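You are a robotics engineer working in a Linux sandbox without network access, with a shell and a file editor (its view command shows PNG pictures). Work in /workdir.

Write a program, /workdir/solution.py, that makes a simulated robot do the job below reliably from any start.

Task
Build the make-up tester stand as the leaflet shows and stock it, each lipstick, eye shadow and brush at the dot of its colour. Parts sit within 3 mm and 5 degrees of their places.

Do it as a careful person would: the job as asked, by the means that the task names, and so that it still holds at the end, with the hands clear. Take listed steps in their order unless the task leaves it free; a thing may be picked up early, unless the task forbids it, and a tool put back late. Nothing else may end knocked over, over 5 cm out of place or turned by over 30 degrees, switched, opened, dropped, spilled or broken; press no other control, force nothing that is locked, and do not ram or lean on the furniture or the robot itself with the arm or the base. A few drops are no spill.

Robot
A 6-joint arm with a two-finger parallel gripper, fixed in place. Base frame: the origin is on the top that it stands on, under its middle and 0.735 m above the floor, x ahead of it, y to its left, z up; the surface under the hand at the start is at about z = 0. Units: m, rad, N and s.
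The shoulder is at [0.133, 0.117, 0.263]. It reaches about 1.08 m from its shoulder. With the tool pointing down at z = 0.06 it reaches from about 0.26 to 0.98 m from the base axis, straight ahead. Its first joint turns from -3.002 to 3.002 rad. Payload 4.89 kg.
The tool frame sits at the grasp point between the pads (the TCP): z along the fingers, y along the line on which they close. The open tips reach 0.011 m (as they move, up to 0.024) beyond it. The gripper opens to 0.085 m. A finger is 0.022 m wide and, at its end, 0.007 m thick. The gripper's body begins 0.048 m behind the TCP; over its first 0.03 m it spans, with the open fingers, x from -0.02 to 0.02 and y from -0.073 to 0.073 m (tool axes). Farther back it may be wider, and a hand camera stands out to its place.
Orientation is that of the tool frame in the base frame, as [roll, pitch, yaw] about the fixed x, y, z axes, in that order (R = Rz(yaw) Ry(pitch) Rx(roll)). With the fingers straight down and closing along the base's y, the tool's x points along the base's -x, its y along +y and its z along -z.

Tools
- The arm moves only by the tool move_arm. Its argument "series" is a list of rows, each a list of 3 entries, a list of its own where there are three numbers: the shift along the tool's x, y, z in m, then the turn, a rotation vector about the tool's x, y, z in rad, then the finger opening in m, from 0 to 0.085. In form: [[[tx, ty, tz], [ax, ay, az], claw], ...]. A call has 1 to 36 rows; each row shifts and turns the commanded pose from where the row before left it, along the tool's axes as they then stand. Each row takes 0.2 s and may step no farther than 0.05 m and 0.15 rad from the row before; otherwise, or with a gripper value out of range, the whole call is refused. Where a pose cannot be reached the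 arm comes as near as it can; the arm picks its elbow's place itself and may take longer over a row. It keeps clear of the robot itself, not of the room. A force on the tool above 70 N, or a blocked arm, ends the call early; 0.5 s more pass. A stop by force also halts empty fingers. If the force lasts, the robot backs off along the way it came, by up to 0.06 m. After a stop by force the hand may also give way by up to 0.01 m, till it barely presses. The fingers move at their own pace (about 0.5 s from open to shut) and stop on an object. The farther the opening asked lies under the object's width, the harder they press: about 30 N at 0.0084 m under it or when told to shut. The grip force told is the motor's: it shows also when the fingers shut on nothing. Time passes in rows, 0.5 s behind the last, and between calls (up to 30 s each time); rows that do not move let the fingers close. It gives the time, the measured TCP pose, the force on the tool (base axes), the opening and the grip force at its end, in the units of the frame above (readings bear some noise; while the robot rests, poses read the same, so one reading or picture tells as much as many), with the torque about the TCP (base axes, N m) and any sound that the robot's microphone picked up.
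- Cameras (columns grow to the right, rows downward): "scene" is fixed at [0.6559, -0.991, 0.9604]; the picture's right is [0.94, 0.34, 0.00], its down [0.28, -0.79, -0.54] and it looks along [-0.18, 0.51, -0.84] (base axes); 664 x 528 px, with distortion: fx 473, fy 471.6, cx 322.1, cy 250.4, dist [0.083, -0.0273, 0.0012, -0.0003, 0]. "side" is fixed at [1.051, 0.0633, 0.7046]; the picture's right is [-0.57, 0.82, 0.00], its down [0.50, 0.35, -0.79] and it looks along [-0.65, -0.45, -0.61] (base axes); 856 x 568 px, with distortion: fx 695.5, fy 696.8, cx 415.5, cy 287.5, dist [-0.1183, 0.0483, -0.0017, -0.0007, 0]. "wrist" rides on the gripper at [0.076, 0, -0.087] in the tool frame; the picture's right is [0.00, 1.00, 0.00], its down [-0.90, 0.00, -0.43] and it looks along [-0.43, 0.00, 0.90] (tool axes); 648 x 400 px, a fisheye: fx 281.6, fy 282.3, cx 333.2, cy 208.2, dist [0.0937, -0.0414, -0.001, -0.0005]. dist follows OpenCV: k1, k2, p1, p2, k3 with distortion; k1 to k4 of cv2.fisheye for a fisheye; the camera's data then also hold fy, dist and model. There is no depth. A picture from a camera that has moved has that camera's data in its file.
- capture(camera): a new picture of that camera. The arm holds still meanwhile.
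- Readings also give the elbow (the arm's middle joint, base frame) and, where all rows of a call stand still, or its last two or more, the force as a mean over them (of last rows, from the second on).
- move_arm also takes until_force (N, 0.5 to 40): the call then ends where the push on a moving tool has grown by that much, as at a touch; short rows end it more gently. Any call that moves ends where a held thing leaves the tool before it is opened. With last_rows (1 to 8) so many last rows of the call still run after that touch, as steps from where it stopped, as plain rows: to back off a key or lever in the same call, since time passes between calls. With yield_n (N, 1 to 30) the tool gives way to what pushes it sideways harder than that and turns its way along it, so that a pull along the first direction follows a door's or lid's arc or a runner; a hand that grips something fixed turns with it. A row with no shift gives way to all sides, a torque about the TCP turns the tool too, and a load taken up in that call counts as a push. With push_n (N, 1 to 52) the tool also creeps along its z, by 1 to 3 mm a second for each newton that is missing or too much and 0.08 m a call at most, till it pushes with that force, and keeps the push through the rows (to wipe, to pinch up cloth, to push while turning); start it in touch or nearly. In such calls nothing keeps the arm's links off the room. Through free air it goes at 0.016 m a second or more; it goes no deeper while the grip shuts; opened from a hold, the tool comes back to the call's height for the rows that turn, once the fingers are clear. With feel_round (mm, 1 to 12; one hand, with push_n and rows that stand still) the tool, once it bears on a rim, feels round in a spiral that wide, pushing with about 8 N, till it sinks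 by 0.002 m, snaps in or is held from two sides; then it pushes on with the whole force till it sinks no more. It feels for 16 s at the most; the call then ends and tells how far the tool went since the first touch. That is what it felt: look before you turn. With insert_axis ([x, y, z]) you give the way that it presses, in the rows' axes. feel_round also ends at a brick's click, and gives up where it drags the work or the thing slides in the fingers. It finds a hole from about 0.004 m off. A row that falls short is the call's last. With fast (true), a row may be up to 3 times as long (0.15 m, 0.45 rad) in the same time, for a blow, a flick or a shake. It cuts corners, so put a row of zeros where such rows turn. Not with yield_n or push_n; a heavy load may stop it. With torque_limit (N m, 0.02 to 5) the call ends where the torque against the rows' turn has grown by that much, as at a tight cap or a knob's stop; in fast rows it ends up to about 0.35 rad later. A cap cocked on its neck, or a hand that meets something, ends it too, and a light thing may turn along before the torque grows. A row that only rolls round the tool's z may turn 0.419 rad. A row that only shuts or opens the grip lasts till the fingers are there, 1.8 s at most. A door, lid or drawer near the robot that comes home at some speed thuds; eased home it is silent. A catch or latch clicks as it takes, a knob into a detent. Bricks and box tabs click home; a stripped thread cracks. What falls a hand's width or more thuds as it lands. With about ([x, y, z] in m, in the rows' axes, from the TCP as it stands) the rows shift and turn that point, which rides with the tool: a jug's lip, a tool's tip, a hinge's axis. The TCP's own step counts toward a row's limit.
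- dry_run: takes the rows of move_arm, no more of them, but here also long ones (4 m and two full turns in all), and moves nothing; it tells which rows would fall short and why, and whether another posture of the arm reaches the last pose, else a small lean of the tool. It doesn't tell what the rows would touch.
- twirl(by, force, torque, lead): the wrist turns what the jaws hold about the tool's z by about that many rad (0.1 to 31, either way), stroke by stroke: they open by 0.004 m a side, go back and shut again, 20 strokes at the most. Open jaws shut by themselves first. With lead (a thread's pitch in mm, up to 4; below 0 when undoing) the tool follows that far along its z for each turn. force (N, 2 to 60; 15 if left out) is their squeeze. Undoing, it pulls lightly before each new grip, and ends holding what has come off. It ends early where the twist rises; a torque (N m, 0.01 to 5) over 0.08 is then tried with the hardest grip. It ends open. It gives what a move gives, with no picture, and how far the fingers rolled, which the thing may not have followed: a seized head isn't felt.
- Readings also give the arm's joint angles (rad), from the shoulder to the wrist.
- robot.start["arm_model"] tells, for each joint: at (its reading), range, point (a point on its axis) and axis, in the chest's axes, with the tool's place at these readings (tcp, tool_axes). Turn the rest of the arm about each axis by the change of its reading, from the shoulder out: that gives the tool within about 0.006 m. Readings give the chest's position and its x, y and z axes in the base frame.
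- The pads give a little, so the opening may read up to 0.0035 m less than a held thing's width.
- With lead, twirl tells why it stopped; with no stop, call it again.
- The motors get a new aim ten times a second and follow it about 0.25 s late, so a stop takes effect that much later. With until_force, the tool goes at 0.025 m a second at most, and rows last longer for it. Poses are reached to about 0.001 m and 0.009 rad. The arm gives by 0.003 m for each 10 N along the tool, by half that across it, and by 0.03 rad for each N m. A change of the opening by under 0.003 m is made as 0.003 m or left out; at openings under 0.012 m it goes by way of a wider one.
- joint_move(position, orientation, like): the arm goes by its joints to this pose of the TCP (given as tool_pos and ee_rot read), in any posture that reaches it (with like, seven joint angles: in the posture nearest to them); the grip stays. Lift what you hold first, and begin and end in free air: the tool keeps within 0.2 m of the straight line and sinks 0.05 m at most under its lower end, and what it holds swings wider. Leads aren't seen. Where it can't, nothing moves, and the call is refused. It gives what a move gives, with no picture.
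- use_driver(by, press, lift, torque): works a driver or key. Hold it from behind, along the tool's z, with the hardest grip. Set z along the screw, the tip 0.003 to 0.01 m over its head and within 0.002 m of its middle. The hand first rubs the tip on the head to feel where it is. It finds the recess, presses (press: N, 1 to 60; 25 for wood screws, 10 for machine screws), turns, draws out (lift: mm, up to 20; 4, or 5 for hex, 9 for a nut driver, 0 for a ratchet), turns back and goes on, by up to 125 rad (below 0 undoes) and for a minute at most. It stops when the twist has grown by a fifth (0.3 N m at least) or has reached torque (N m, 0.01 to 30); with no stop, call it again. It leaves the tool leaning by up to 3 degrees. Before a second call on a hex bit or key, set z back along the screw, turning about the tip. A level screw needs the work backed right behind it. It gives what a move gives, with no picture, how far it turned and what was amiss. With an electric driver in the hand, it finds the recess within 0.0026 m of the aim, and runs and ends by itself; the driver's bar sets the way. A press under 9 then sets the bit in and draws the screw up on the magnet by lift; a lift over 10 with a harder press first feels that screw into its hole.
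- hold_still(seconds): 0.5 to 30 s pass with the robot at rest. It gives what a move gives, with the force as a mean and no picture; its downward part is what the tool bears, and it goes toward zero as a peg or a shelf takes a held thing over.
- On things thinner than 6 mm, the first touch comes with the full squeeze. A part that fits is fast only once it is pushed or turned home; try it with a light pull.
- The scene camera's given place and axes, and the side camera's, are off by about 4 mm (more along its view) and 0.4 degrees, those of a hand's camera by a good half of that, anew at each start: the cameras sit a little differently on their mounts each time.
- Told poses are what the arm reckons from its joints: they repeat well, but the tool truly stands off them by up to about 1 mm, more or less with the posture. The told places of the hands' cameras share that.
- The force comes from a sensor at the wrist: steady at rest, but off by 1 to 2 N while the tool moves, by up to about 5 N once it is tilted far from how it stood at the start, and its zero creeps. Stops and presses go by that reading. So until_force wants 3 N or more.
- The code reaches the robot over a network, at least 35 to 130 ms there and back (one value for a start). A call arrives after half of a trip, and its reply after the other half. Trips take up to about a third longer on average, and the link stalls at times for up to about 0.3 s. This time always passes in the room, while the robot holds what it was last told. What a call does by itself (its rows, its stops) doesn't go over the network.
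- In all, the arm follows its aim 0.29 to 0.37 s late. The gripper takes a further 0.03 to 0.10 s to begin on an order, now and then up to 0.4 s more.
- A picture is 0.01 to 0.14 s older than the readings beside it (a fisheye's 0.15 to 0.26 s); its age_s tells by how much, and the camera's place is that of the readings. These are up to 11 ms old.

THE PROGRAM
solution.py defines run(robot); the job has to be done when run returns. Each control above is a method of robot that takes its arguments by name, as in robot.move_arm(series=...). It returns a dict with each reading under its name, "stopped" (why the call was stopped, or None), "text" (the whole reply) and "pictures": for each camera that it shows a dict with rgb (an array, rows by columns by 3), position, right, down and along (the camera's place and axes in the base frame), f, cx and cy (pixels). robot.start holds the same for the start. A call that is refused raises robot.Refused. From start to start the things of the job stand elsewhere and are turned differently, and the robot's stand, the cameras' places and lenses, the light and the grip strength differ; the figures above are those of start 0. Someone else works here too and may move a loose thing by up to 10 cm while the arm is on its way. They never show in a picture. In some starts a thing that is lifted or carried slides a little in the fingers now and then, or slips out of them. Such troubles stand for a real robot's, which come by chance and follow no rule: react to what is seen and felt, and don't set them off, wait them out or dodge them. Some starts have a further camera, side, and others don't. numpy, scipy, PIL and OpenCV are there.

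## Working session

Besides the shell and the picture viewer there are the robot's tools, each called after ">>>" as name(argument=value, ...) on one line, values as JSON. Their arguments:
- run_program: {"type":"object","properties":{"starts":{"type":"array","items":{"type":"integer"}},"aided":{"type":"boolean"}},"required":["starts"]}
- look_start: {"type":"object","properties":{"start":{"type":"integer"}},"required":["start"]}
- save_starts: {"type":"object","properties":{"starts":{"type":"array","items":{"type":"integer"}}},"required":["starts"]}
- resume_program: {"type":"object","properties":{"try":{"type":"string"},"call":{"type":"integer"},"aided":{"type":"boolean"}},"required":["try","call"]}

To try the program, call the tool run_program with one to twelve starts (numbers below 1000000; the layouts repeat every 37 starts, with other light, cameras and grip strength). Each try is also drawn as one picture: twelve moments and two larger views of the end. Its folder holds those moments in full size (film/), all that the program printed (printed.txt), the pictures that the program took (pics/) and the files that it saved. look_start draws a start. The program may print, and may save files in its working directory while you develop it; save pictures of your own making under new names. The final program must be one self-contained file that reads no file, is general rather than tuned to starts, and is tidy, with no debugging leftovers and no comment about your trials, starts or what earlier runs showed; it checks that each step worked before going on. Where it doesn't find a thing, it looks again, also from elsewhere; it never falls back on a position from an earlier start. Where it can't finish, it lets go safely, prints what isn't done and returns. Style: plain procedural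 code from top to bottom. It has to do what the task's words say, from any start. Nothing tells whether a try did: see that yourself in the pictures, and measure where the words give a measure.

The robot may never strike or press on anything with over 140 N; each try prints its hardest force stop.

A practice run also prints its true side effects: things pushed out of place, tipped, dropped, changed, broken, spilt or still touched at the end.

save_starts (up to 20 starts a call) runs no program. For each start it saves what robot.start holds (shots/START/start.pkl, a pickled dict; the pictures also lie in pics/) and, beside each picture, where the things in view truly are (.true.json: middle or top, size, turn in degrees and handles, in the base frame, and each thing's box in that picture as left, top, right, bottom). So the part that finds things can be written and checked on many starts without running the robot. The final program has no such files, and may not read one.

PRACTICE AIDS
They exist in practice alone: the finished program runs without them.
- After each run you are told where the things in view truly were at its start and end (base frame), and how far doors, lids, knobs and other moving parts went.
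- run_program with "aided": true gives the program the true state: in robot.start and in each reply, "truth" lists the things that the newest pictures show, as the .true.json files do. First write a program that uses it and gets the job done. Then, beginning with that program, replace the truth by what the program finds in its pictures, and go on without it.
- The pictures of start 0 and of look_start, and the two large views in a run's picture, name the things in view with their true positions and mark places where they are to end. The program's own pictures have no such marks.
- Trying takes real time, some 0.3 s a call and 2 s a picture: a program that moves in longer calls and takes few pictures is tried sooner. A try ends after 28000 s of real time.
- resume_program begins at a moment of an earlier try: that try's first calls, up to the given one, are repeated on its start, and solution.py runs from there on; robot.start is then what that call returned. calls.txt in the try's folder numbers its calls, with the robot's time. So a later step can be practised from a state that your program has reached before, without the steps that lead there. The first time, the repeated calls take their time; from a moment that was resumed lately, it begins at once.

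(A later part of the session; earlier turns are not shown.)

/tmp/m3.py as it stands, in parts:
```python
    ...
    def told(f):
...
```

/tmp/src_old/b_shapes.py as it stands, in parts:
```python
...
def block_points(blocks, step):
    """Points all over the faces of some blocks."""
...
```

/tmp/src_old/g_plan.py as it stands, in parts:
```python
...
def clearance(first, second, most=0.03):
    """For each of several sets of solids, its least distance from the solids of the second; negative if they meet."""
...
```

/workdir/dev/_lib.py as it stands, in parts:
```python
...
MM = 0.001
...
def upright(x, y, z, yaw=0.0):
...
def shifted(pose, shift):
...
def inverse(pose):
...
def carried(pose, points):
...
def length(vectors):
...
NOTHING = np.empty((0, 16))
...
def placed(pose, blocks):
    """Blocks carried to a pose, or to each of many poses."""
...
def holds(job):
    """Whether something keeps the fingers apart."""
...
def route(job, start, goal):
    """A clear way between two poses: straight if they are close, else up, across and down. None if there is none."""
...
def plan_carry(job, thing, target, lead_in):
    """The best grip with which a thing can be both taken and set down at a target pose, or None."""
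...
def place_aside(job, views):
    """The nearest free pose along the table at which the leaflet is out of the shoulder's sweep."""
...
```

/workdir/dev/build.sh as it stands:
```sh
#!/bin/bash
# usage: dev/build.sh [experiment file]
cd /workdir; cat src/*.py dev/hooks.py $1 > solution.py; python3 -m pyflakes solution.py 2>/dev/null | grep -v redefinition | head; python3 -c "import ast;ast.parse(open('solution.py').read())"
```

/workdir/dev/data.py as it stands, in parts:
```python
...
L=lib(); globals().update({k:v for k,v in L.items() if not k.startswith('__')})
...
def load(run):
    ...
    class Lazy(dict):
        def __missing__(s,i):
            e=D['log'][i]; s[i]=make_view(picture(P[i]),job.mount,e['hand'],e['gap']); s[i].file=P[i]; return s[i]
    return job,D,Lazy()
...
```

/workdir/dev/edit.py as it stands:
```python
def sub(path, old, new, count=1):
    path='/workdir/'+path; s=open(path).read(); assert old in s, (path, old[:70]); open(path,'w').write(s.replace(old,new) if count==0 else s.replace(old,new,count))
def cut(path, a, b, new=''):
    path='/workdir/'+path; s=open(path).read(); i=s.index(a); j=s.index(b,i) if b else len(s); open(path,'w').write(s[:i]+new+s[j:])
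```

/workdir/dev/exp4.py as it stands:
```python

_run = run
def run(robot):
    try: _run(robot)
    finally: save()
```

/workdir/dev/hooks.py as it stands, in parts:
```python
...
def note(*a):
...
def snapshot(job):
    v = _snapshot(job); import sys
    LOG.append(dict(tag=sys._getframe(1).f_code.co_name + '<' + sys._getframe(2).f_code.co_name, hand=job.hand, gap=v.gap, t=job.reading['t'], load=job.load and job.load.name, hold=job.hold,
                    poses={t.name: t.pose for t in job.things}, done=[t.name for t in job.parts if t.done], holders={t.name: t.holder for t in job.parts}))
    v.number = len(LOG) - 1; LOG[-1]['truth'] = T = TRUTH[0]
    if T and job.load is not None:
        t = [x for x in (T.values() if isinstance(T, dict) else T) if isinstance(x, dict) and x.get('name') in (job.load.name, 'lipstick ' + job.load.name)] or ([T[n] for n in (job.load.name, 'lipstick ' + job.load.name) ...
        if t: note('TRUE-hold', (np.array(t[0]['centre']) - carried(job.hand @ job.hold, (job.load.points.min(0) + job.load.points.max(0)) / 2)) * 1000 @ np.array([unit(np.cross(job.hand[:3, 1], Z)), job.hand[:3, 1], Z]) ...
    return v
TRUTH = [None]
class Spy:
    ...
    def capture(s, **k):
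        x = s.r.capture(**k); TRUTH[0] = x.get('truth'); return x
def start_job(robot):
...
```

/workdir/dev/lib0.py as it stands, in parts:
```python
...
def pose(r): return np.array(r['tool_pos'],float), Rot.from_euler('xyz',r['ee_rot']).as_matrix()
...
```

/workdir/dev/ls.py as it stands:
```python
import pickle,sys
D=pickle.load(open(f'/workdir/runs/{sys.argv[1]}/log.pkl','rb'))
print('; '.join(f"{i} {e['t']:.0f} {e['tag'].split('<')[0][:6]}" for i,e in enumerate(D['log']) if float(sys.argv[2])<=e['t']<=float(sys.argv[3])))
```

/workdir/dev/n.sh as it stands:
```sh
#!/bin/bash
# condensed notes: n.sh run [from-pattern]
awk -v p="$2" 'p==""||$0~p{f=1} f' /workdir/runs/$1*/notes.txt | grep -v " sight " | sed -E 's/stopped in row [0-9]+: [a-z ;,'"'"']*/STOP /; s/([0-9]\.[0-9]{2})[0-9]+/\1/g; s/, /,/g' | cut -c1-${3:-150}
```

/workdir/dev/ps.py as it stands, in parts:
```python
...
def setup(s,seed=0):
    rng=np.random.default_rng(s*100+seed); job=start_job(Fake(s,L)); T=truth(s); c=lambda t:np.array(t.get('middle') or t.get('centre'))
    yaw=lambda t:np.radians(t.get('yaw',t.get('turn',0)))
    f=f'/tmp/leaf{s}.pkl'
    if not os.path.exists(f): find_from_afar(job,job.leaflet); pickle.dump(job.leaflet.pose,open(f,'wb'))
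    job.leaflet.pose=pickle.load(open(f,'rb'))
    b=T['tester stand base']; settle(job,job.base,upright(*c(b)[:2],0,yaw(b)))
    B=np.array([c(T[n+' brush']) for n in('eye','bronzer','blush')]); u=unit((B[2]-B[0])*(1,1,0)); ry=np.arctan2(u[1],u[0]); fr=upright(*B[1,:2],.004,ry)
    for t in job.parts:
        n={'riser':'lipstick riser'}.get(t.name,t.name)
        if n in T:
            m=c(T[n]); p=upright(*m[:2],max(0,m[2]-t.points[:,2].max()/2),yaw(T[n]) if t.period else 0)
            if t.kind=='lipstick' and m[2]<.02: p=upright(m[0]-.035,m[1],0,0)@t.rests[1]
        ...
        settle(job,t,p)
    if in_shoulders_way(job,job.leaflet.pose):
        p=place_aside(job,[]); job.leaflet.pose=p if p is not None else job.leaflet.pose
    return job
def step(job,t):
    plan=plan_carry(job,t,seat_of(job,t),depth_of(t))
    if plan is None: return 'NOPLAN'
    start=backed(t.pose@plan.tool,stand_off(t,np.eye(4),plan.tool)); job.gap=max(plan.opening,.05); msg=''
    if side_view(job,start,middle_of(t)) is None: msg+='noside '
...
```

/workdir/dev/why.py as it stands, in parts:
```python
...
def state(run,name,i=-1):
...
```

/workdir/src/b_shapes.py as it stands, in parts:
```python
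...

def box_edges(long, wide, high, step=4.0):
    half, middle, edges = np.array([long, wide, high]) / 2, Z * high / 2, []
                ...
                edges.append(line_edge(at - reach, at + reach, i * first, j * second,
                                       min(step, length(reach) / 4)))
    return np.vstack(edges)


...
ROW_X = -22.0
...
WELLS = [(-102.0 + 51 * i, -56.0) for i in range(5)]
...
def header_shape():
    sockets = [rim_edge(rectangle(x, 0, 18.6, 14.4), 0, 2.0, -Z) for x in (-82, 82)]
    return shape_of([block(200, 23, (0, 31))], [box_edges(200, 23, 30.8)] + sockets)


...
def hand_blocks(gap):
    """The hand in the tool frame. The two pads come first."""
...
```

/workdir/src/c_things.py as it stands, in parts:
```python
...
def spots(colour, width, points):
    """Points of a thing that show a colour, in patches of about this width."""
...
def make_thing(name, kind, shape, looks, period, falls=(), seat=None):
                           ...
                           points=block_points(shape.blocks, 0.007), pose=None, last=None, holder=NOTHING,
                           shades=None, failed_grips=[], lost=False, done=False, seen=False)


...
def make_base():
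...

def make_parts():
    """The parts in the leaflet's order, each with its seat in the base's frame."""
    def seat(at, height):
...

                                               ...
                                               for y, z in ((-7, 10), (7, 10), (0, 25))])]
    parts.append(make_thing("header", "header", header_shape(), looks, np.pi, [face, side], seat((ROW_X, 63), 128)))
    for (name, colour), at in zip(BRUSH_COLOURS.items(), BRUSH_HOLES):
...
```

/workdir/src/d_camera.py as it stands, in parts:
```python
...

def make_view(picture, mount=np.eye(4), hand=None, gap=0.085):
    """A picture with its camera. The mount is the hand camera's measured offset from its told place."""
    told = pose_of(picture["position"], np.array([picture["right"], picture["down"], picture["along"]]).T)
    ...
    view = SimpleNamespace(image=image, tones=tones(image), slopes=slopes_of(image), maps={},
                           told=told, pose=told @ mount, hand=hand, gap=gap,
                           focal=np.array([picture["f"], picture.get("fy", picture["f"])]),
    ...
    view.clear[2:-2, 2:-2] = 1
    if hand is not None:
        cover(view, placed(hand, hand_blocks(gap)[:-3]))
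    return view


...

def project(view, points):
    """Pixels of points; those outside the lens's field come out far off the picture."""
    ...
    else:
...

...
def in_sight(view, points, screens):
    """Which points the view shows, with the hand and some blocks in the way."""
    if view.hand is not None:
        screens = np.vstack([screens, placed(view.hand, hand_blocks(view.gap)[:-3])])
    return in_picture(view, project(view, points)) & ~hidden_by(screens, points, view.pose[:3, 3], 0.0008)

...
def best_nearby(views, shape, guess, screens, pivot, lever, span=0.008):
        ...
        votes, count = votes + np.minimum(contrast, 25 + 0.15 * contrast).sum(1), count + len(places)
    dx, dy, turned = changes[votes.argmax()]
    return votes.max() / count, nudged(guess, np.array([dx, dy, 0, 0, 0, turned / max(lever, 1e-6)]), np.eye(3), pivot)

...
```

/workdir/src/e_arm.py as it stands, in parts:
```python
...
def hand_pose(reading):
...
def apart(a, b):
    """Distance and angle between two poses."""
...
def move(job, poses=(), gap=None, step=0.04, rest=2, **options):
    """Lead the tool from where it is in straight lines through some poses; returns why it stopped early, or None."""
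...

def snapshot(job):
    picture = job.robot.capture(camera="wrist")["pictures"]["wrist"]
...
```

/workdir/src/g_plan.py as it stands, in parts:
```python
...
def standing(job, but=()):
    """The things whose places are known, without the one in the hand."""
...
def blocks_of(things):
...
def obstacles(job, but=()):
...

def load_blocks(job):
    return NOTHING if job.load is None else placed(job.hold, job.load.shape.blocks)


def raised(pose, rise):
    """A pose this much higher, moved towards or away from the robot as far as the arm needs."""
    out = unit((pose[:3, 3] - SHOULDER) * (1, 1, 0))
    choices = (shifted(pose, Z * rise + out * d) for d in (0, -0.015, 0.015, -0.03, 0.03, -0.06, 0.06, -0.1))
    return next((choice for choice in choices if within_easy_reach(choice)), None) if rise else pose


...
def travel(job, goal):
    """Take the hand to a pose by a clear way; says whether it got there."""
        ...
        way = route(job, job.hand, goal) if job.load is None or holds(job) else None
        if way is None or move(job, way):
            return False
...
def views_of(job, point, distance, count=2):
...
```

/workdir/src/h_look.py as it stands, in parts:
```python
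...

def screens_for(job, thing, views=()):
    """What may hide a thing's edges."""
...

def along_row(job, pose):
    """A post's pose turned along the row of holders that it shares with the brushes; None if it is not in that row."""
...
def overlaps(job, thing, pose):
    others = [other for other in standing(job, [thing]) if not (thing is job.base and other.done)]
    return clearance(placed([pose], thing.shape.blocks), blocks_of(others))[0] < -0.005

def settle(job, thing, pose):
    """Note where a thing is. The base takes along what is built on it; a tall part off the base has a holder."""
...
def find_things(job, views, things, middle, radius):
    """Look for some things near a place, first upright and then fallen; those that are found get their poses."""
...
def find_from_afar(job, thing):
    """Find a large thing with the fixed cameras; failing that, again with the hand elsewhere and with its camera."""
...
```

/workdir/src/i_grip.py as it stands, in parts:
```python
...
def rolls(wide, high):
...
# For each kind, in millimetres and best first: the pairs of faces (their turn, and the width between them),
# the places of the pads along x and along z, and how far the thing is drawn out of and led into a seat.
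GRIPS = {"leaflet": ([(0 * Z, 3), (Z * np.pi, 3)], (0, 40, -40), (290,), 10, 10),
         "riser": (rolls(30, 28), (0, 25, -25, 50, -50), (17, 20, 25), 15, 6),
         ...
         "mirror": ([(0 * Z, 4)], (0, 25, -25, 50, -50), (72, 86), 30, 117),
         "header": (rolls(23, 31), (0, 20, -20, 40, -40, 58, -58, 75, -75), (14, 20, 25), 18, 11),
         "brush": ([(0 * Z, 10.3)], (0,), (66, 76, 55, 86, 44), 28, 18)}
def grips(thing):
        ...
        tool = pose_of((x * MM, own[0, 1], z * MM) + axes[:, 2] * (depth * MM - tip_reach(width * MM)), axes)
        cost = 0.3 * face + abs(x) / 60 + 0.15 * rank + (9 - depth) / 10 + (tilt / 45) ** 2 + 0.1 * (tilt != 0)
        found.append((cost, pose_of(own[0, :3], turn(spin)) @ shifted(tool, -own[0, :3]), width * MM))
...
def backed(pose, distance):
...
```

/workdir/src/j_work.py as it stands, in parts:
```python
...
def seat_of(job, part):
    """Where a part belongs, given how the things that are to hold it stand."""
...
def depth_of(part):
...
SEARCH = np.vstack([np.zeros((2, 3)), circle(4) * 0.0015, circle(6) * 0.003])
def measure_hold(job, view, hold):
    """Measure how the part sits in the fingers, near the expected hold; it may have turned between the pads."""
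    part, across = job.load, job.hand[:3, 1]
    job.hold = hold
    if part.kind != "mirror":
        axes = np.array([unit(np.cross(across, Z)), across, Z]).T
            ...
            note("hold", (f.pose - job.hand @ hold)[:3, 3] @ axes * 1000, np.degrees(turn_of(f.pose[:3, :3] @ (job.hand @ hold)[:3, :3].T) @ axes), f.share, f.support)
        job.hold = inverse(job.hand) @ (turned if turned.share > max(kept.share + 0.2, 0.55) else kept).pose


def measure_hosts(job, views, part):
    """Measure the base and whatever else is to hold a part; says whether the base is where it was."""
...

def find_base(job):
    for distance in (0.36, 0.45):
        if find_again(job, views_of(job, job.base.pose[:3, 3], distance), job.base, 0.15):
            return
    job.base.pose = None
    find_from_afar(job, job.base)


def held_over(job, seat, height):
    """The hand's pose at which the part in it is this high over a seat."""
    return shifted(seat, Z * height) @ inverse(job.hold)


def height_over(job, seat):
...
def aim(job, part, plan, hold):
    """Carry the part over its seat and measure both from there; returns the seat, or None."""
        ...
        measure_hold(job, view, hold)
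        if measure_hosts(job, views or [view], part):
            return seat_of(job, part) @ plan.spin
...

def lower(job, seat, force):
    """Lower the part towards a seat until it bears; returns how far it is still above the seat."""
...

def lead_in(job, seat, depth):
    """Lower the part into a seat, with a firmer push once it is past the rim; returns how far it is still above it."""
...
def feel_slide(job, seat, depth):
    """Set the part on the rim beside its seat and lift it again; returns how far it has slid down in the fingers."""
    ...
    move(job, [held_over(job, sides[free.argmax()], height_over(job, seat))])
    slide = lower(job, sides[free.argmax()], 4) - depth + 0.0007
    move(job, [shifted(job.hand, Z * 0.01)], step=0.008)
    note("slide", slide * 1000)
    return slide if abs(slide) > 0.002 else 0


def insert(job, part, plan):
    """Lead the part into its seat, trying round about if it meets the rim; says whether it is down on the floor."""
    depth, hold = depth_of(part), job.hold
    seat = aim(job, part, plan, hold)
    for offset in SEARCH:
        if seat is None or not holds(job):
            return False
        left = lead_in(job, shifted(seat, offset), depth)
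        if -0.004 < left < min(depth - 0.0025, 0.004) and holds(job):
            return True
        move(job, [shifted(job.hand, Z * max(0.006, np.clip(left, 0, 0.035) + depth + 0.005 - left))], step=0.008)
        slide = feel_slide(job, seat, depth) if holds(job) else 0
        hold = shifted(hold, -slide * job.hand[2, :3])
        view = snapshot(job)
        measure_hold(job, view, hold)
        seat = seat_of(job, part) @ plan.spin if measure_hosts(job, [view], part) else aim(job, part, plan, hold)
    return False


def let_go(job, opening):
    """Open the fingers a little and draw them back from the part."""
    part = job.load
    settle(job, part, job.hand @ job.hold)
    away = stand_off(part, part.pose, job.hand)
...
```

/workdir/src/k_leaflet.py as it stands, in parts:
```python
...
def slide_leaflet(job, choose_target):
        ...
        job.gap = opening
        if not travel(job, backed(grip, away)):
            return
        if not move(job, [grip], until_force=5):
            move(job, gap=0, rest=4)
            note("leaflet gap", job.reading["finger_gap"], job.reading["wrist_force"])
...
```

```bash
cd /workdir; python3 - <<'EOF'
import sys,re; sys.path.insert(0,'dev')
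from edit import *
# views know their load
sub('src/d_camera.py','''def make_view(picture, mount=np.eye(4), hand=None, gap=0.085):
    """A picture with its camera. The mount is the hand camera's measured offset from its told place."""''','''def make_view(picture, mount=np.eye(4), hand=NOTHING, load=NOTHING):
    """A picture with its camera, and the blocks of the hand and its load that stand before it.

    The mount is the hand camera's measured offset from its told place.
    """''')
sub('src/d_camera.py','told=told, pose=told @ mount, hand=hand, gap=gap,','told=told, pose=told @ mount, hand=hand, load=load,')
cut('src/d_camera.py','    if hand is not None:\n        cover','def project','''    for b in np.vstack([hand, load]):
        pixels = project(view, block_points([b], 0.01))
        pixels = pixels[pixels[:, 0] > -999]
        if len(pixels) > 2:
            cv2.fillConvexPoly(view.clear, cv2.convexHull(np.int32(pixels)), 0)
    return view


''')
sub('src/d_camera.py','''    """Which points the view shows, with the hand and some blocks in the way."""
    if view.hand is not None:
        screens = np.vstack([screens, placed(view.hand, hand_blocks(view.gap)[:-3])])
''','''    """Which points the view shows, with the hand, its load and some blocks in the way."""
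    screens = np.vstack([screens, view.hand, view.load])
''')
cut('src/e_arm.py','def snapshot',None,'''def load_blocks(job):
    return NOTHING if job.load is None else placed(job.hold, job.load.shape.blocks)


def snapshot(job):
    """A picture of the hand camera. Its place is reckoned from the tool's, so that both have the same error."""
    picture = job.robot.capture(camera="wrist")["pictures"]["wrist"]
    hand, load = (placed(job.hand, blocks) for blocks in (hand_blocks(job.reading["finger_gap"])[:-3], load_blocks(job)))
    return make_view({**picture, "position": carried(job.hand, job.camera[:3, 3])}, job.mount, hand, load)
''')
cut('src/g_plan.py','def load_blocks','def raised','')
sub('src/g_plan.py','if way is None or move(job, way):','if way is None or move(job, way, rest=5):')
cut('src/h_look.py','def screens_for','def along_row','''def screens_for(job, thing):
    """What may hide a thing's edges."""
    return obstacles(job, [thing] + thing.members)[1:]


''')
for f in ('h_look','j_work','k_leaflet','z_run'):
    s=open(f'src/{f}.py').read(); s=re.sub(r'screens_for\(job, (\w+), views\)',r'screens_for(job, \1)',s); open(f'src/{f}.py','w').write(s)
sub('src/h_look.py','''    others = [other for other in standing(job, [thing]) if not (thing is job.base and other.done)]
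    return clearance(placed([pose], thing.shape.blocks), blocks_of(others))[0] < -0.005''','''    others = blocks_of(standing(job, [thing] + thing.members))
    return clearance(placed([pose], thing.shape.blocks), others)[0] < -0.005''')
sub('src/c_things.py','shades=None, failed_grips=[],','members=[], shades=None, failed_grips=[],')
sub('src/c_things.py','''def make_parts():''','''def make_stand(base, built):
    """The base with some parts built on it, as one thing."""
    stand = make_base()
    stand.members = [base] + built
    for part in built:
        stand.shape.edges = np.vstack([stand.shape.edges, part.shape.edges + np.r_[part.seat[:3, 3], np.zeros(9)]])
        stand.shape.opaque = np.vstack([stand.shape.opaque, placed(part.seat, part.shape.opaque)])
        for i, at in enumerate(WELLS[:4]):
            if length(part.seat[:2, 3] / MM - at) < 1:
                stand.looks[i] = spots(part.looks[0].colour, 30, carried(part.seat, part.looks[0].points) / MM)
    return stand


def make_parts():''')
cut('src/j_work.py','def find_base','def held_over','''def find_base(job):
    """Find the base again, together with what is built on it."""
    stand, place = make_stand(job.base, [part for part in job.parts if part.done]), job.base.pose[:3, 3]
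    for distance in (0.36, 0.45):
        if stand.pose is None:
            find_things(job, views_of(job, place, distance), [stand], place, 0.25)
    if stand.pose is None:
        find_from_afar(job, stand)
    settle(job, job.base, stand.pose)


''')
sub('src/j_work.py','''    job.hold = hold
    if part.kind != "mirror":''','''    job.hold, view.load = hold, NOTHING
    if part.kind != "mirror":''')
sub('src/j_work.py','''else kept).pose
''','''else kept).pose
    view.load = placed(job.hand, load_blocks(job))
''')
sub('src/j_work.py','if measure_hosts(job, views or [view], part):','if measure_hosts(job, views + [view], part):')
cut('src/j_work.py','def lower','def lead_in','''def lower(job, seat, force, least=-0.008):
    """Lower the part towards a seat until it bears; returns how far it is still above the seat."""
    stop = move(job, [held_over(job, seat, least)], until_force=force)
    note("touch", force, bool(stop), (inverse(seat) @ job.hand @ job.hold)[:3, 3] * 1000, job.reading["wrist_force"], job.reading["ft_torque"])
    return height_over(job, seat)


''')
sub('src/j_work.py','''    slide = lower(job, sides[free.argmax()], 4) - depth + 0.0007
    move(job, [shifted(job.hand, Z * 0.01)], step=0.008)
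    note("slide", slide * 1000)
    return slide if abs(slide) > 0.002 else 0''','''    slide = lower(job, sides[free.argmax()], 4, depth - 0.002) - depth + 0.0005
    move(job, [shifted(job.hand, Z * 0.012)], step=0.008)
    note("slide", slide * 1000)
    return slide if slide > 0.003 else 0''')
# header
sub('src/b_shapes.py','def box_edges(long, wide, high, step=4.0):','def box_edges(long, wide, high, step=4.0, least=8):')
sub('src/b_shapes.py','min(step, length(reach) / 4)','min(step, 2 * length(reach) / least)')
sub('src/b_shapes.py','[box_edges(200, 23, 30.8)]','[box_edges(200, 23, 30.8, 5.0, 14)]')
sub('src/c_things.py','seat((ROW_X, 63), 128)','seat((ROW_X, 63), 128.3)')
sub('src/i_grip.py','"header": (rolls(23, 31), (0, 20, -20, 40, -40, 58, -58, 75, -75), (14, 20, 25), 18, 11),','"header": (rolls(23, 31), (-20, -40, -58, -75, 20, 40, 58, 75), (14, 20, 25), 18, 12),')
sub('src/i_grip.py','abs(x) / 60','abs(x - alongs[0]) / 60')
sub('src/i_grip.py','''# the places of the pads along x and along z, and how far the thing is drawn out of and led into a seat.''','''# the places of the pads along x and along z, and how far the thing is drawn out of and led into a seat.
# The header is taken off its middle, so that the hand camera sees its end.''')
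sub('src/d_camera.py','''    dx, dy, turned = changes[votes.argmax()]
''','''    dx, dy, turned = changes[(votes * (1 - 0.02 * length(changes) / span)).argmax()]
''')
# leaflet: try another grip when there is no way
sub('src/k_leaflet.py','''        if not travel(job, backed(grip, away)):
            return
''','''        if not travel(job, backed(grip, away)):
            leaflet.failed_grips.append(plan.grip)
            continue
''')
# dev tools
sub('dev/hooks.py','hand=job.hand, gap=v.gap,','hand=job.hand, gap=job.reading["finger_gap"], place=v.told[:3, 3], held=v.load, drift=TRUTH[1] and np.round(np.array(apart(job.hand, hand_pose(TRUTH[1]))) * (1000, 57.3), 2),')
sub('dev/hooks.py','TRUTH = [None]','TRUTH = [None, None]')
sub('dev/hooks.py',"TRUTH[0] = x.get('truth');","TRUTH[0] = x.get('truth'); TRUTH[1] = x if 'tool_pos' in x else None;")
sub('dev/data.py',"s[i]=make_view(picture(P[i]),job.mount,e['hand'],e['gap']);","p=picture(P[i]); p['position']=e.get('place',p['position']); ld=[t for t in job.things if t.name==e['load']]; s[i]=make_view(p,job.mount,placed(e['hand'],hand_blocks(e['gap'])[:-3]),e.get('held',placed(e['hand']@e['hold'],ld[0].shape.blocks) if ld else NOTHING));")
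EOF
grep -n "view.hand\|view.gap\|cover(" src/*.py; cat dev/dbg.py dev/fake.py | head -60
```

```text
src/d_camera.py:74:    screens = np.vstack([screens, view.hand, view.load])
import json, glob, os, sys, pickle
import numpy as np, cv2
sys.path.insert(0,'/workdir/dev')
from mont import mont
from tr import truth, start
def lib(*parts):
    src=''.join(open(f).read() for f in sorted(glob.glob('/workdir/src/*.py')) if not parts or os.path.basename(f)[0] in parts)
    g={'__name__':'lib'}; exec(compile(src,'/workdir/dev/_lib.py','exec'),g); open('/workdir/dev/_lib.py','w').write(src); return g
def draw(L,view,items,scale=2,crop=None,hand=False,screens=np.empty((0,16))):
    im=cv2.resize(np.clip(view.image[...,::-1],0,255).astype(np.uint8),None,fx=scale,fy=scale,interpolation=cv2.INTER_CUBIC)
    allp=[]
    for shape,pose in items:
        m=L['match_edges'](view,shape,pose,screens,2); e=L['edge_errors'](m,pose)
        px=L['project'](view,L['carried'](pose,m.places)); allp.append(px)
        for p,ee,w in zip(px,e,m.weights):
            cv2.circle(im,tuple(np.round(((p+.5)*scale-.5)*8).astype(int)),8,(0,255,0) if abs(ee)<0.8 and w>0.3 else (0,0,255),-1,cv2.LINE_AA,3)
    if hand:
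        pts=L['block_points'](L['hand_blocks'](view.gap)[:-3],0.003)
        for p in L['project'](view,L['carried'](view.hand,pts)):
            if p[0]>0: im[min(max(int(p[1]*scale),0),im.shape[0]-1),min(int(p[0]*scale),im.shape[1]-1)]=(255,255,0)
    if crop:
        P=np.vstack(allp); c=(P.min(0)+P.max(0))/2 if len(P) else view.middle
        w,h=crop; x=int(np.clip(c[0]*scale-w/2,0,im.shape[1]-w)); y=int(np.clip(c[1]*scale-h/2,0,im.shape[0]-h)); im=im[y:y+h,x:x+w]
    return im
def pics(run):
    return sorted(glob.glob(f'/workdir/runs/{run}/pics/*_wrist.png'))[1:]
def picture(f):
    p=json.load(open(f[:-4]+'.json')); p['rgb']=cv2.imread(f)[...,::-1].copy(); return p
# kinematic stand-in for smoke tests: wrist pictures are warped from the scene picture onto the table plane
from dbg import *
import time
class Fake:
    class Refused(Exception): pass
    def __init__(s,n,L):
        s.L=L; s.start=start(n); s.H=L['hand_pose'](s.start); s.t=0; s.gap=0.085
        s.cam=L['inverse'](s.H)@L['make_view'](s.start['pictures']['wrist']).told; s.scene=L['make_view'](s.start['pictures']['scene'])
    def move_arm(s,series,**k):
        from scipy.spatial.transform import Rotation as R
        assert 1<=len(series)<=36
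        for a,b,g in series:
            assert np.linalg.norm(a)<=0.05 and np.linalg.norm(b)<=0.15
            s.H=s.H@s.L['pose_of'](a,s.L['turn'](b)); s.t+=0.2; s.gap=max(g,0.002)
        return dict(t=s.t,tool_pos=s.H[:3,3].tolist(),ee_rot=R.from_matrix(s.H[:3,:3]).as_euler('xyz').tolist(),stopped=None,finger_gap=s.gap,wrist_force=[0,0,0],text='')
    def capture(s,camera):
        p=dict(s.start['pictures'][camera])
        if camera=='wrist':
            C=s.H@s.cam; p.update(position=C[:3,3],right=C[:3,0],down=C[:3,1],along=C[:3,2]); v=s.L['make_view'](p)
            h,w=v.image.shape[:2]; px=np.stack(np.meshgrid(np.arange(w),np.arange(h)),-1).reshape(-1,2)
            r=s.L['rays'](v,px); P=C[:3,3]+r*((0.02-C[2,3])/np.minimum(r[:,2:],-1e-3))
            p['rgb']=s.L['sample'](s.scene.image,s.L['project'](s.scene,P)).reshape(h,w,3)
        return {'pictures':{camera:p}}
if __name__=='__main__':
    os.chdir('/tmp'); L={'__name__':'x'}; exec(compile(open('/workdir/solution.py').read(),'/workdir/solution.py','exec'),L)
    os.chdir('/tmp'); t0=time.time(); L['run'](Fake(int(sys.argv[1]),L)); print('cpu',time.time()-t0)
```

```bash
cd /workdir; python3 - <<'EOF'
import sys,re; sys.path.insert(0,'dev')
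from edit import *
cut('src/j_work.py','def insert','def let_go','''def insert(job, part, plan):
    """Lead the part into its seat, trying round about if it meets the rim; says whether it is down on the floor.

    The mirror goes in so deep that a slide in the fingers cannot be mistaken for a touch on the rim.
    """
    depth, hold, deep = depth_of(part), job.hold, part.kind == "mirror"
    seat = aim(job, part, plan, hold)
    for offset in SEARCH:
        if seat is None or not holds(job):
            return False
        left = lead_in(job, shifted(seat, offset), depth)
        if not holds(job) or -0.005 < left < (0.04 if deep else min(depth - 0.0025, 0.004)):
            return holds(job)
        move(job, [shifted(job.hand, Z * max(0.006, np.clip(left, 0, 0.035) + depth + 0.005 - left))], step=0.008, rest=4)
        slide = left - depth if deep or not holds(job) else feel_slide(job, seat, depth)
        hold = shifted(hold, -slide * job.hand[2, :3]) if slide > 0.003 else hold
        view = snapshot(job)
        measure_hold(job, view, hold)
        seat = seat_of(job, part) @ plan.spin if measure_hosts(job, [view], part) else aim(job, part, plan, hold)
    return False


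''')
sub('src/j_work.py','''    move(job, [shifted(job.hand, Z * 0.012)], step=0.008)
    note("slide", slide * 1000)
    return slide if slide > 0.003 else 0''','''    move(job, [shifted(job.hand, Z * 0.012)], step=0.008, rest=4)
    note("slide", slide * 1000)
    return slide''')
sub('dev/dbg.py',"L['hand_blocks'](view.gap)[:-3],0.003)","view.hand,0.003)")
sub('dev/dbg.py',"L['carried'](view.hand,pts)","pts")
sub('dev/ps.py',"p=place_aside(job,[]); job.leaflet.pose=p if p is not None else job.leaflet.pose","""p=place_aside(job,[])
        if p is not None:
            pl=plan_carry(job,job.leaflet,p,0); job.gap=.03
            if pl is None: print(s,'NO leaflet plan')
            elif route(job,job.hand,backed(job.leaflet.pose@pl.tool,.06)) is None: print(s,'no leaflet way')
            job.leaflet.pose=p""")
EOF
cat > /tmp/b1.py <<'EOF'
import sys; sys.path.insert(0,'/workdir/dev')
from why import *
L['note']=lambda *a: print('    ',*[np.round(x,2) if isinstance(x,(np.ndarray,float,np.floating)) else x for x in a]) if os.environ.get('V') else None
def test(run,idx):
    job,D,V=load(run); job,b=state(run,'base',idx[0]); e=D['log'][idx[0]]
    if e['load']: 
        job.load=[t for t in job.parts if t.name==e['load']][0]
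        for i in idx: D['log'][i]['hold']=D['log'][86]['hold']
    true=b.pose.copy(); settle(job,b,upright(.05,-.06,0)@true@upright(0,0,0,.15))
    L['views_of']=lambda *a:[V[i] for i in idx]; L['find_from_afar']=lambda job,s: (print('afar'),setattr(s,'pose',np.eye(4)))
    t0=time.time(); find_base(job)
    print(run,idx,np.round(apart(b.pose,true),4),round(time.time()-t0,1))
test('016_start53',[91,92]); test('016_start53',[93,94])
for run in ('016_start39','016_start42','014_start1','014_start43','014_start50','014_start52'):
    job,D,V=load(run); idx=[i for i,e in enumerate(D['log']) if e['tag'].startswith('view_from') and len(e['done'])==19]
    test(run,idx[:2])
EOF
V=1 python3 /tmp/b1.py
```

```text
afar
016_start53 [91, 92] [0.6004 3.013 ] 0.7
afar
016_start53 [93, 94] [0.6004 3.013 ] 0.7
     sight base [ 0.37 -0.48  0.01] 1.0 0.53 0.25 0.64 0.64
016_start39 [130, 131] [0.0006 0.0005] 0.8
     sight base [ 0.49 -0.39  0.01] 1.0 0.58 0.25 0.7 0.69
016_start42 [127, 128] [0.0003 0.0019] 0.8
     sight base [ 0.44 -0.45  0.01] 1.0 0.5 0.18 0.72 0.7
014_start1 [119, 120] [0.0003 0.0031] 0.7
     sight base [ 0.53 -0.02  0.01] 1.0 0.53 0.19 0.72 0.69
014_start43 [158, 159] [0.0003 0.0009] 0.7
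     sight base [ 0.44 -0.36  0.01] 1.0 0.58 0.22 0.68 0.68
     sight base [ 0.59 -0.41  0.01] 1.0 0.23 0.06 0.13 0.09
014_start50 [141, 142] [0.0003 0.0007] 0.9
     sight base [ 0.44 -0.4   0.01] 1.0 0.57 0.16 0.63 0.62
014_start52 [119, 120] [0.0002 0.0005] 0.7
```

```bash
cd /workdir/dev; python3 sh2.py 016_start53 base,leaflet,post 91 92 93 94; python3 - <<'EOF'
import sys; sys.path.insert(0,'/workdir/dev')
from why import *
job,b=state('016_start53','base',91)
for t in standing(job,[b]):
    if not t.done: print(t.name, clearance(placed([b.pose],b.shape.blocks),blocks_of([t]),.1)[0].round(4))
job,D,V=load('016_start53'); print([ (i,e['poses']['leaflet'][:3,3].round(3)) for i,e in enumerate(D['log']) if i%20==0])
EOF
```

```text
leaflet 0.0229
mirror 0.1
header 0.1
eye brush 0.1
blush brush 0.1
bronzer brush 0.1Traceback (most recent call last):
  File "<stdin>", line 6, in <module>
TypeError: 'NoneType' object is not subscriptable
```

View /workdir/v/a.png

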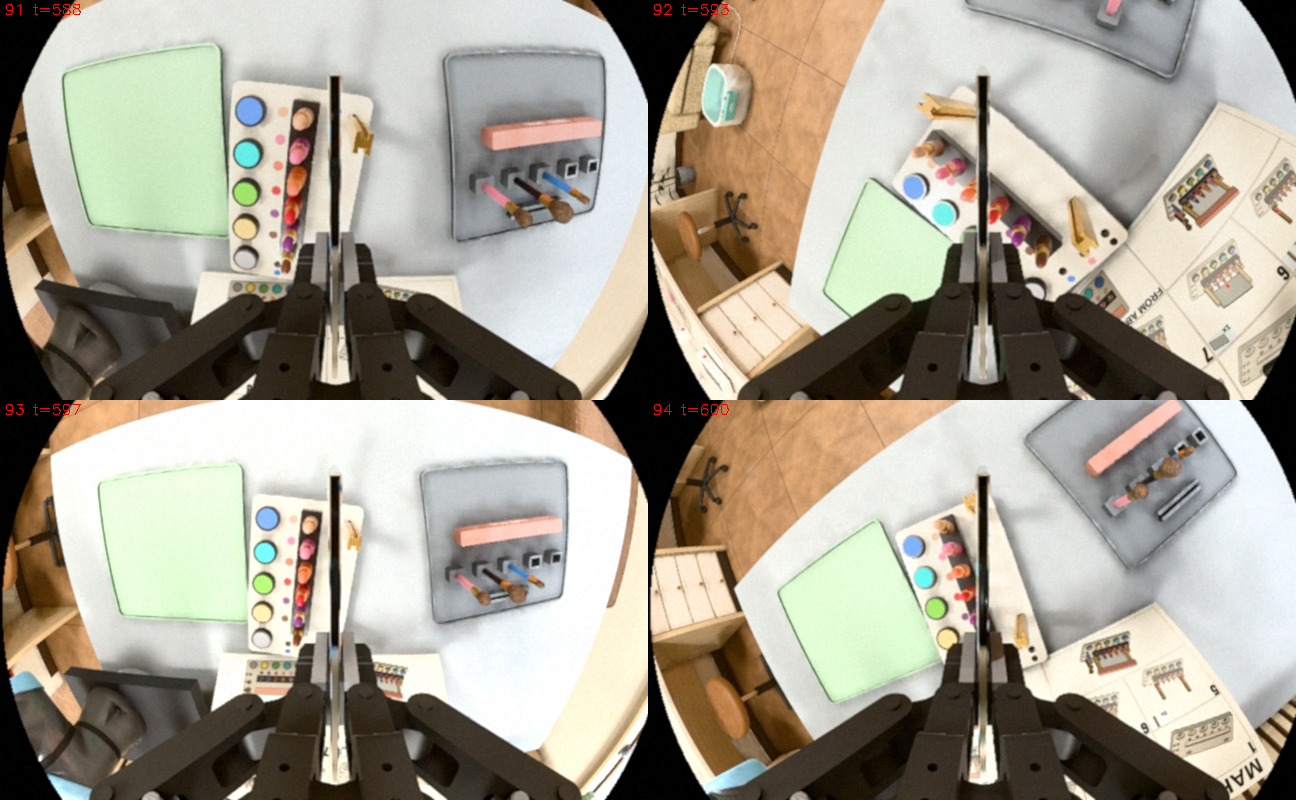

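```bash
cd /workdir; python3 - <<'EOF'
import sys,re; sys.path.insert(0,'dev')
from edit import *
sub('src/h_look.py','''    others = blocks_of(standing(job, [thing] + thing.members))
    return clearance(placed([pose], thing.shape.blocks), others)[0] < -0.005''','''    others = blocks_of([] if thing.members else standing(job, [thing]))
    return clearance(placed([pose], thing.shape.blocks), others)[0] < -0.005''')
EOF
V=1 python3 /tmp/b1.py | head -12; dev/build.sh dev/exp4.py;  for s in 39 42; do echo == $s; grep -c . runs/016_start$s/notes.txt; grep -E "DROP|STOPPED|SHORT|slide|detour|no plan|no way|unseen|leans|neighbour|visit" runs/016_start$s/notes.txt | cut -c1-130; done
```

```text
     sight base [ 0.31 -0.41  0.01] 1.0 0.55 0.28 0.6 0.45
     sight base [ 0.21 -0.33  0.02] 1.0 0.13 0.15 0.18 0.06
016_start53 [91, 92] [0.0907 0.0183] 0.8
     sight base [ 0.31 -0.41  0.01] 1.0 0.6 0.45 0.6 0.44
     sight base [ 0.19 -0.33  0.01] 1.0 0.21 0.13 0.19 0.07
016_start53 [93, 94] [0.0908 0.0185] 0.8
     sight base [ 0.37 -0.48  0.01] 1.0 0.53 0.25 0.64 0.64
016_start39 [130, 131] [0.0006 0.0005] 0.7
     sight base [ 0.49 -0.39  0.01] 1.0 0.58 0.25 0.7 0.69
016_start42 [127, 128] [0.0003 0.0019] 0.7
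     sight base [ 0.44 -0.45  0.01] 1.0 0.5 0.18 0.72 0.7
014_start1 [119, 120] [0.0003 0.0031] 0.7
== 39
455
  20.3 visit [0.3973, -0.7916, 0.0]
  38.3 visit [0.3644, -0.2119, 0.0]
  58.5 visit [0.5904, -0.3568, 0.0]
  72.2 visit [0.1574, -0.3568, 0.0]
  83.2 visit [0.5904, -0.3568, 0.0]
 101.0 visit [0.3739, -0.2318, 0.0]
 114.8 visit [0.1574, -0.3568, 0.0]
 126.2 visit [0.1574, -0.6068, 0.0]
 473.3 SHORT (np.float64(0.0030896895781783937), np.float64(0.004606880396892998)) [-1.248, 0.607, 0.0, 1.777, 2.382, 1.569, 0.225
 578.3 SHORT (np.float64(0.0031250831342044512), np.float64(0.00693176714820571)) [-1.407, 0.159, 0.0, 2.15, 2.304, 1.569, -1.499]
== 42
498
  37.4 visit [0.7483, -0.2976, 0.0]
  58.1 visit [0.1241, -0.3591, 0.0]
  82.7 visit [0.8159, -0.4792, 0.0]
 753.8 slide 1.1786
 764.2 slide 1.0875
 774.7 slide 1.1729
 785.1 slide 1.1851
 795.5 slide 0.9835
 805.9 slide 0.9784
 816.4 slide 0.9867
 827.0 slide 0.6792
 837.4 slide 0.7786
 847.8 slide 0.7783
 858.1 slide 0.88
```

```bash
cd /workdir; dev/n.sh 016_start42 "===== header" 130 | grep -v "host" | head -14;  dev/n.sh 016_start42 "===== header" 130 | grep -v "host\|hold" | tail -n +38 | head -24; python3 dev/ls.py 016_start42 700 900; awk '$1<135' runs/016_start39/notes.txt | grep -E "visit|sight" | sed -E 's/([0-9]\.[0-9]{2})[0-9]+/\1/g' | awk '$1>50' | cut -c1-110 | head -40
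```

```text
 627.9 ===== header
 636.5 confirm header [1.18,2.63,-0.00] 0.81 0.93 0.73
 639.3 confirm header [-0.44,-0.01,0.00] 0.68 0.92 0.68
 639.3 confirm header [0.41,0.00,0.06] 0.75 0.92 0.70
 639.3 plan header 1.21 15.0 [54.06,0.0,28.66] 0.03 at [144.97,-388.10,4.99] [0.00,-0.00]
 646.5 grip None [0.34,-0.17,-0.14] 0.02 32.7 [0.0,0.9,0.6]
 648.4 lifted 0.02 -2.2
 660.0 hold [-0.12,-1.03,-0.01] [-0.00,0.00,-0.03] 0.70 0.40
 660.0 hold [-0.41,-1.04,0.02] [-0.00,0.05,-0.04] 0.73 0.42
 665.1 touch 4 True [0.00,-0.24,0.56] [-0.7,-1.3,0.3] [0.03,-0.14,0.02]
 671.0 sits? header [0.16,0.36,0.31] 0.31 0.61 0.80 0.51
 671.0 ===== blush brush
 685.6 confirm blush brush [-0.02,3.77,0.0] 0.56 0.83 0.66
 688.2 confirm blush brush [-0.54,-0.24,0.00] 0.83 0.85 0.68
 789.0 touch 4 True [-0.42,1.07,18.18] [-1.6,-0.3,0.0] [0.01,-0.2,0.07]
 794.0 touch 4 True [0.15,0.91,18.28] [-0.8,-1.0,0.9] [0.1,-0.08,0.09]
 795.5 slide 0.98
 799.5 touch 4 True [-0.32,0.12,16.87] [-0.4,-0.6,0.0] [0.07,-0.03,0.05]
 804.4 touch 4 True [0.18,0.05,18.27] [-1.3,-1.4,1.3] [0.17,-0.1,0.14]
 805.9 slide 0.97
 810.0 touch 4 True [-0.58,0.24,17.97] [-0.9,-2.7,0.1] [0.17,-0.12,0.13]
 814.9 touch 4 True [-0.17,0.04,18.28] [-0.2,-1.3,1.9] [0.14,0.02,0.07]
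 816.4 slide 0.98
 820.5 touch 4 True [0.24,0.16,18.17] [-0.1,-0.7,1.2] [0.12,0.03,0.06]
 825.5 touch 4 True [0.01,-0.39,17.97] [0.1,-1.2,1.1] [0.13,0.03,0.1]
 827.0 slide 0.67
 831.0 touch 4 True [0.60,0.40,18.17] [-0.6,-1.0,1.1] [0.08,-0.09,0.09]
 835.9 touch 4 True [-0.46,0.22,18.07] [-0.7,-1.1,1.2] [0.14,-0.02,0.11]
 837.4 slide 0.77
 841.3 touch 4 True [-0.07,0.81,18.17] [-0.3,-1.6,-0.2] [0.15,-0.09,0.14]
 846.3 touch 4 True [0.04,-0.01,18.07] [-0.9,-1.9,0.5] [0.17,-0.12,0.15]
 847.8 slide 0.77
 851.7 touch 4 True [-0.17,0.26,18.29] [-0.6,-1.6,-0.1] [0.17,-0.05,0.14]
 856.6 touch 4 True [-0.16,-0.45,18.18] [-0.7,-1.6,1.3] [0.21,-0.03,0.14]
 858.1 slide 0.88
 862.2 touch 4 True [-0.37,0.20,15.29] [0.0,-0.7,-0.3] [0.04,-0.17,0.05]
 863.9 touch 12 True [-0.28,0.33,-0.16] [-0.9,-1.3,1.1] [0.12,-0.08,0.09]
 870.7 sits? bronzer brush [-0.09,-0.39,0.14] 0.13 0.57 0.73 0.30
103 702 aim; 104 712 put_in; 105 714 side_v; 106 719 side_v; 107 722 come_n; 108 743 aim; 109 754 insert; 110 764 insert; 111 775 insert; 112 785 insert; 113 796 insert; 114 806 insert; 115 816 insert; 116 827 insert; 117 837 insert; 118 848 insert; 119 858 insert; 120 868 put_in; 121 871 side_v; 122 881 side_v; 123 884 come_n; 124 900 aim
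  58.5 sight beige lipstick [0.34, -0.19, 0.04] 1.0 0.67 0.87 0.57 0.57
  58.5 sight beige lipstick [0.34, -0.14, 0.03] 1.0 0.45 0.17 0.67 0.67
  58.5 sight beige lipstick [0.34, -0.14, 0.03] 1.0 0.38 0.17 0.67 0.67
  58.5 sight beige lipstick [0.44, -0.26, 0.03] 1.0 0.35 0.53 0.19 0.19
  58.5 sight pink lipstick [0.26, -0.21, 0.04] 1.0 0.67 0.90 0.70 0.70
  58.5 sight pink lipstick [0.22, -0.29, 0.03] 1.0 0.40 0.13 0.74 0.48
  58.5 sight pink lipstick [0.30, -0.29, 0.03] 1.0 0.36 0.04 0.66 0.66
  58.5 sight pink lipstick [0.22, -0.29, 0.03] 1.0 0.29 0.13 0.74 0.48
  58.5 sight orange lipstick [0.34, -0.14, 0.03] 1.0 0.65 0.64 0.67 0.67
  58.5 sight orange lipstick [0.22, -0.29, 0.03] 1.0 0.46 0.32 0.75 0.49
  58.5 sight orange lipstick [0.34, -0.19, 0.04] 1.0 0.38 0.52 0.57 0.57
  58.5 sight orange lipstick [0.26, -0.21, 0.04] 1.0 0.36 0.27 0.70 0.70
  58.5 sight red lipstick [0.22, -0.29, 0.03] 1.0 0.50 0.55 0.74 0.48
  58.5 sight red lipstick [0.34, -0.14, 0.03] 1.0 0.14 0.20 0.67 0.67
  58.5 sight purple lipstick [0.30, -0.29, 0.03] 1.0 0.51 0.61 0.66 0.66
  58.5 sight brown lipstick [0.27, -0.15, 0.03] 1.0 0.55 0.65 0.76 0.76
  58.5 sight brown lipstick [0.34, -0.14, 0.03] 1.0 0.33 0.25 0.67 0.67
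  58.5 sight brown lipstick [0.22, -0.29, 0.03] 1.0 0.25 0.11 0.73 0.48
  58.5 sight brown lipstick [0.34, -0.19, 0.04] 1.0 0.25 0.22 0.58 0.58
  58.5 sight blue eye shadow [0.48, -0.13, 0.01] 1.0 0.68 0.97 0.62 0.62
  58.5 sight teal eye shadow [0.38, -0.28, 0.01] 1.0 0.83 0.87 0.89 0.89
  58.5 sight teal eye shadow [0.48, -0.13, 0.01] 1.0 0.40 0.13 0.62 0.62
  58.5 sight green eye shadow [0.40, -0.11, 0.01] 1.0 0.58 0.97 0.61 0.61
  58.5 sight green eye shadow [0.48, -0.17, 0.01] 1.0 0.27 0.29 0.15 0.15
  58.5 sight green eye shadow [0.26, -0.16, 0.01] 1.0 0.26 0.26 0.20 0.20
  58.5 sight yellow eye shadow [0.45, -0.27, 0.01] 1.0 0.67 0.94 0.76 0.76
  58.5 sight yellow eye shadow [0.42, -0.17, 0.01] 1.0 0.41 0.36 0.66 0.66
  58.5 sight grey eye shadow [0.42, -0.17, 0.01] 1.0 0.61 0.93 0.66 0.66
  58.5 sight grey eye shadow [0.51, -0.15, 0.01] 1.0 0.27 0.81 0.15 0.15
  58.5 sight grey eye shadow [0.34, -0.04, 0.01] 1.0 0.26 0.87 0.12 0.10
  58.5 sight mirror [0.33, -0.33, 0.05] 1.0 0.61 0.3 0.28 0.26
  58.5 sight mirror [0.35, -0.33, 0.05] 1.0 0.59 0.3 0.27 0.26
  58.5 sight mirror [0.36, -0.33, 0.05] 1.0 0.57 0.3 0.27 0.27
  58.5 sight mirror [0.33, -0.33, 0.05] 1.0 0.57 0.3 0.28 0.26
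  58.5 visit [0.59, -0.35, 0.0]
  72.2 sight mirror [0.41, -0.33, 0.05] 1.0 0.22 0.3 0.25 0.20
  72.2 sight mirror [0.38, -0.33, 0.05] 1.0 0.22 0.3 0.19 0.15
  72.2 sight mirror [0.37, -0.33, 0.05] 1.0 0.22 0.3 0.19 0.14
  72.2 sight mirror [0.42, -0.33, 0.05] 1.0 0.22 0.3 0.25 0.20
  72.2 visit [0.15, -0.35, 0.0]
```

```bash
cd /workdir; dev/n.sh 016_start42 "===== bronzer" 130 | head -24; grep "sight mirror" runs/016_start39/notes.txt | sed -E 's/([0-9]\.[0-9]{3})[0-9]+/\1/g' | awk '$1<40 || $1>125'| head -20; cd dev; SC=1 NEXT=1 python3 sh2.py 016_start42 "bronzer brush,base" 106 107 108 109
```

```text
 714.2 ===== bronzer brush
 718.6 confirm bronzer brush [-0.12,5.12,-0.00] 0.73 0.86 0.69
 721.6 confirm bronzer brush [-0.69,0.35,0.00] 0.38 0.86 0.69
 721.6 confirm bronzer brush [0.20,-0.49,0.20] 0.49 0.81 0.65
 721.6 plan bronzer brush 1.51 30.0 [6.71,-3.87,57.42] 0.02 at [203.88,-327.85,4.25] [0.00,-0.00]
 729.9 grip None [0.31,0.03,0.64] 0.01 38.1 [0.0,0.5,0.7]
 732.0 lifted 0.01 -1.8
 742.7 hold [-0.11,0.25,-0.00] [0.05,0.00,0.00] 0.49 0.13
 742.7 hold [-3.21,0.07,-0.32] [-0.01,2.93,0.03] 0.66 0.19
 742.7 host base [0.34,0.00,-0.00] [-0.0,0.0,-0.09] 0.99 0.26
 747.4 touch 4 True [-0.84,1.09,17.48] [-0.2,-2.0,0.5] [0.17,-0.14,0.13]
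 752.3 touch 4 True [-0.15,-0.43,18.47] [-0.8,-1.3,1.3] [0.16,-0.03,0.11]
 753.8 slide 1.17
 753.8 hold [-0.01,-0.02,0.00] [0.00,-0.00,-0.00] 0.51 0.14
 753.8 hold [-1.89,-0.13,-0.19] [-0.02,1.64,0.01] 0.55 0.17
 753.8 host base [-0.54,-0.71,-0.00] [-0.0,0.0,-0.36] 0.87 0.21
 757.8 touch 4 True [-0.78,0.93,17.63] [-0.6,-2.2,0.1] [0.17,-0.14,0.15]
 762.7 touch 4 True [-0.43,0.77,18.38] [-0.4,-2.1,1.2] [0.21,-0.02,0.15]
 764.2 slide 1.08
 764.2 hold [-0.00,-0.18,-0.00] [0.00,-0.00,-0.00] 0.49 0.14
 764.2 hold [-2.25,-0.30,-0.23] [-0.05,1.99,0.00] 0.59 0.17
 764.2 host base [0.56,0.29,-0.00] [0.0,0.0,0.28] 0.98 0.25
 768.2 touch 4 True [-0.55,0.42,17.97] [-0.1,-1.5,0.0] [0.19,-0.02,0.12]
 773.2 touch 4 True [-0.52,0.78,18.47] [-0.8,-0.9,1.4] [0.11,-0.08,0.1]
  38.3 sight mirror [0.444, -0.804, 0.052] 0.999 0.860 0.3 0.370 0.370
  38.3 sight mirror [0.444, -0.804, 0.052] 0.999 0.856 0.3 0.372 0.372
  38.3 sight mirror [0.441, -0.800, 0.057] 1.0 0.856 0.3 0.292 0.292
  38.3 sight mirror [0.439, -0.817, 0.057] 1.0 0.840 0.3 0.294 0.294
 138.6 sight mirror [0.217, -0.725, 0.053] 1.0 0.757 0.3 0.237 0.212
 138.6 sight mirror [0.217, -0.723, 0.052] 1.0 0.744 0.3 0.249 0.226
 138.6 sight mirror [0.292, -0.785, 0.055] 0.999 0.734 0.3 0.576 0.516
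 138.6 sight mirror [0.291, -0.776, 0.055] 0.999 0.733 0.3 0.318 0.292
```

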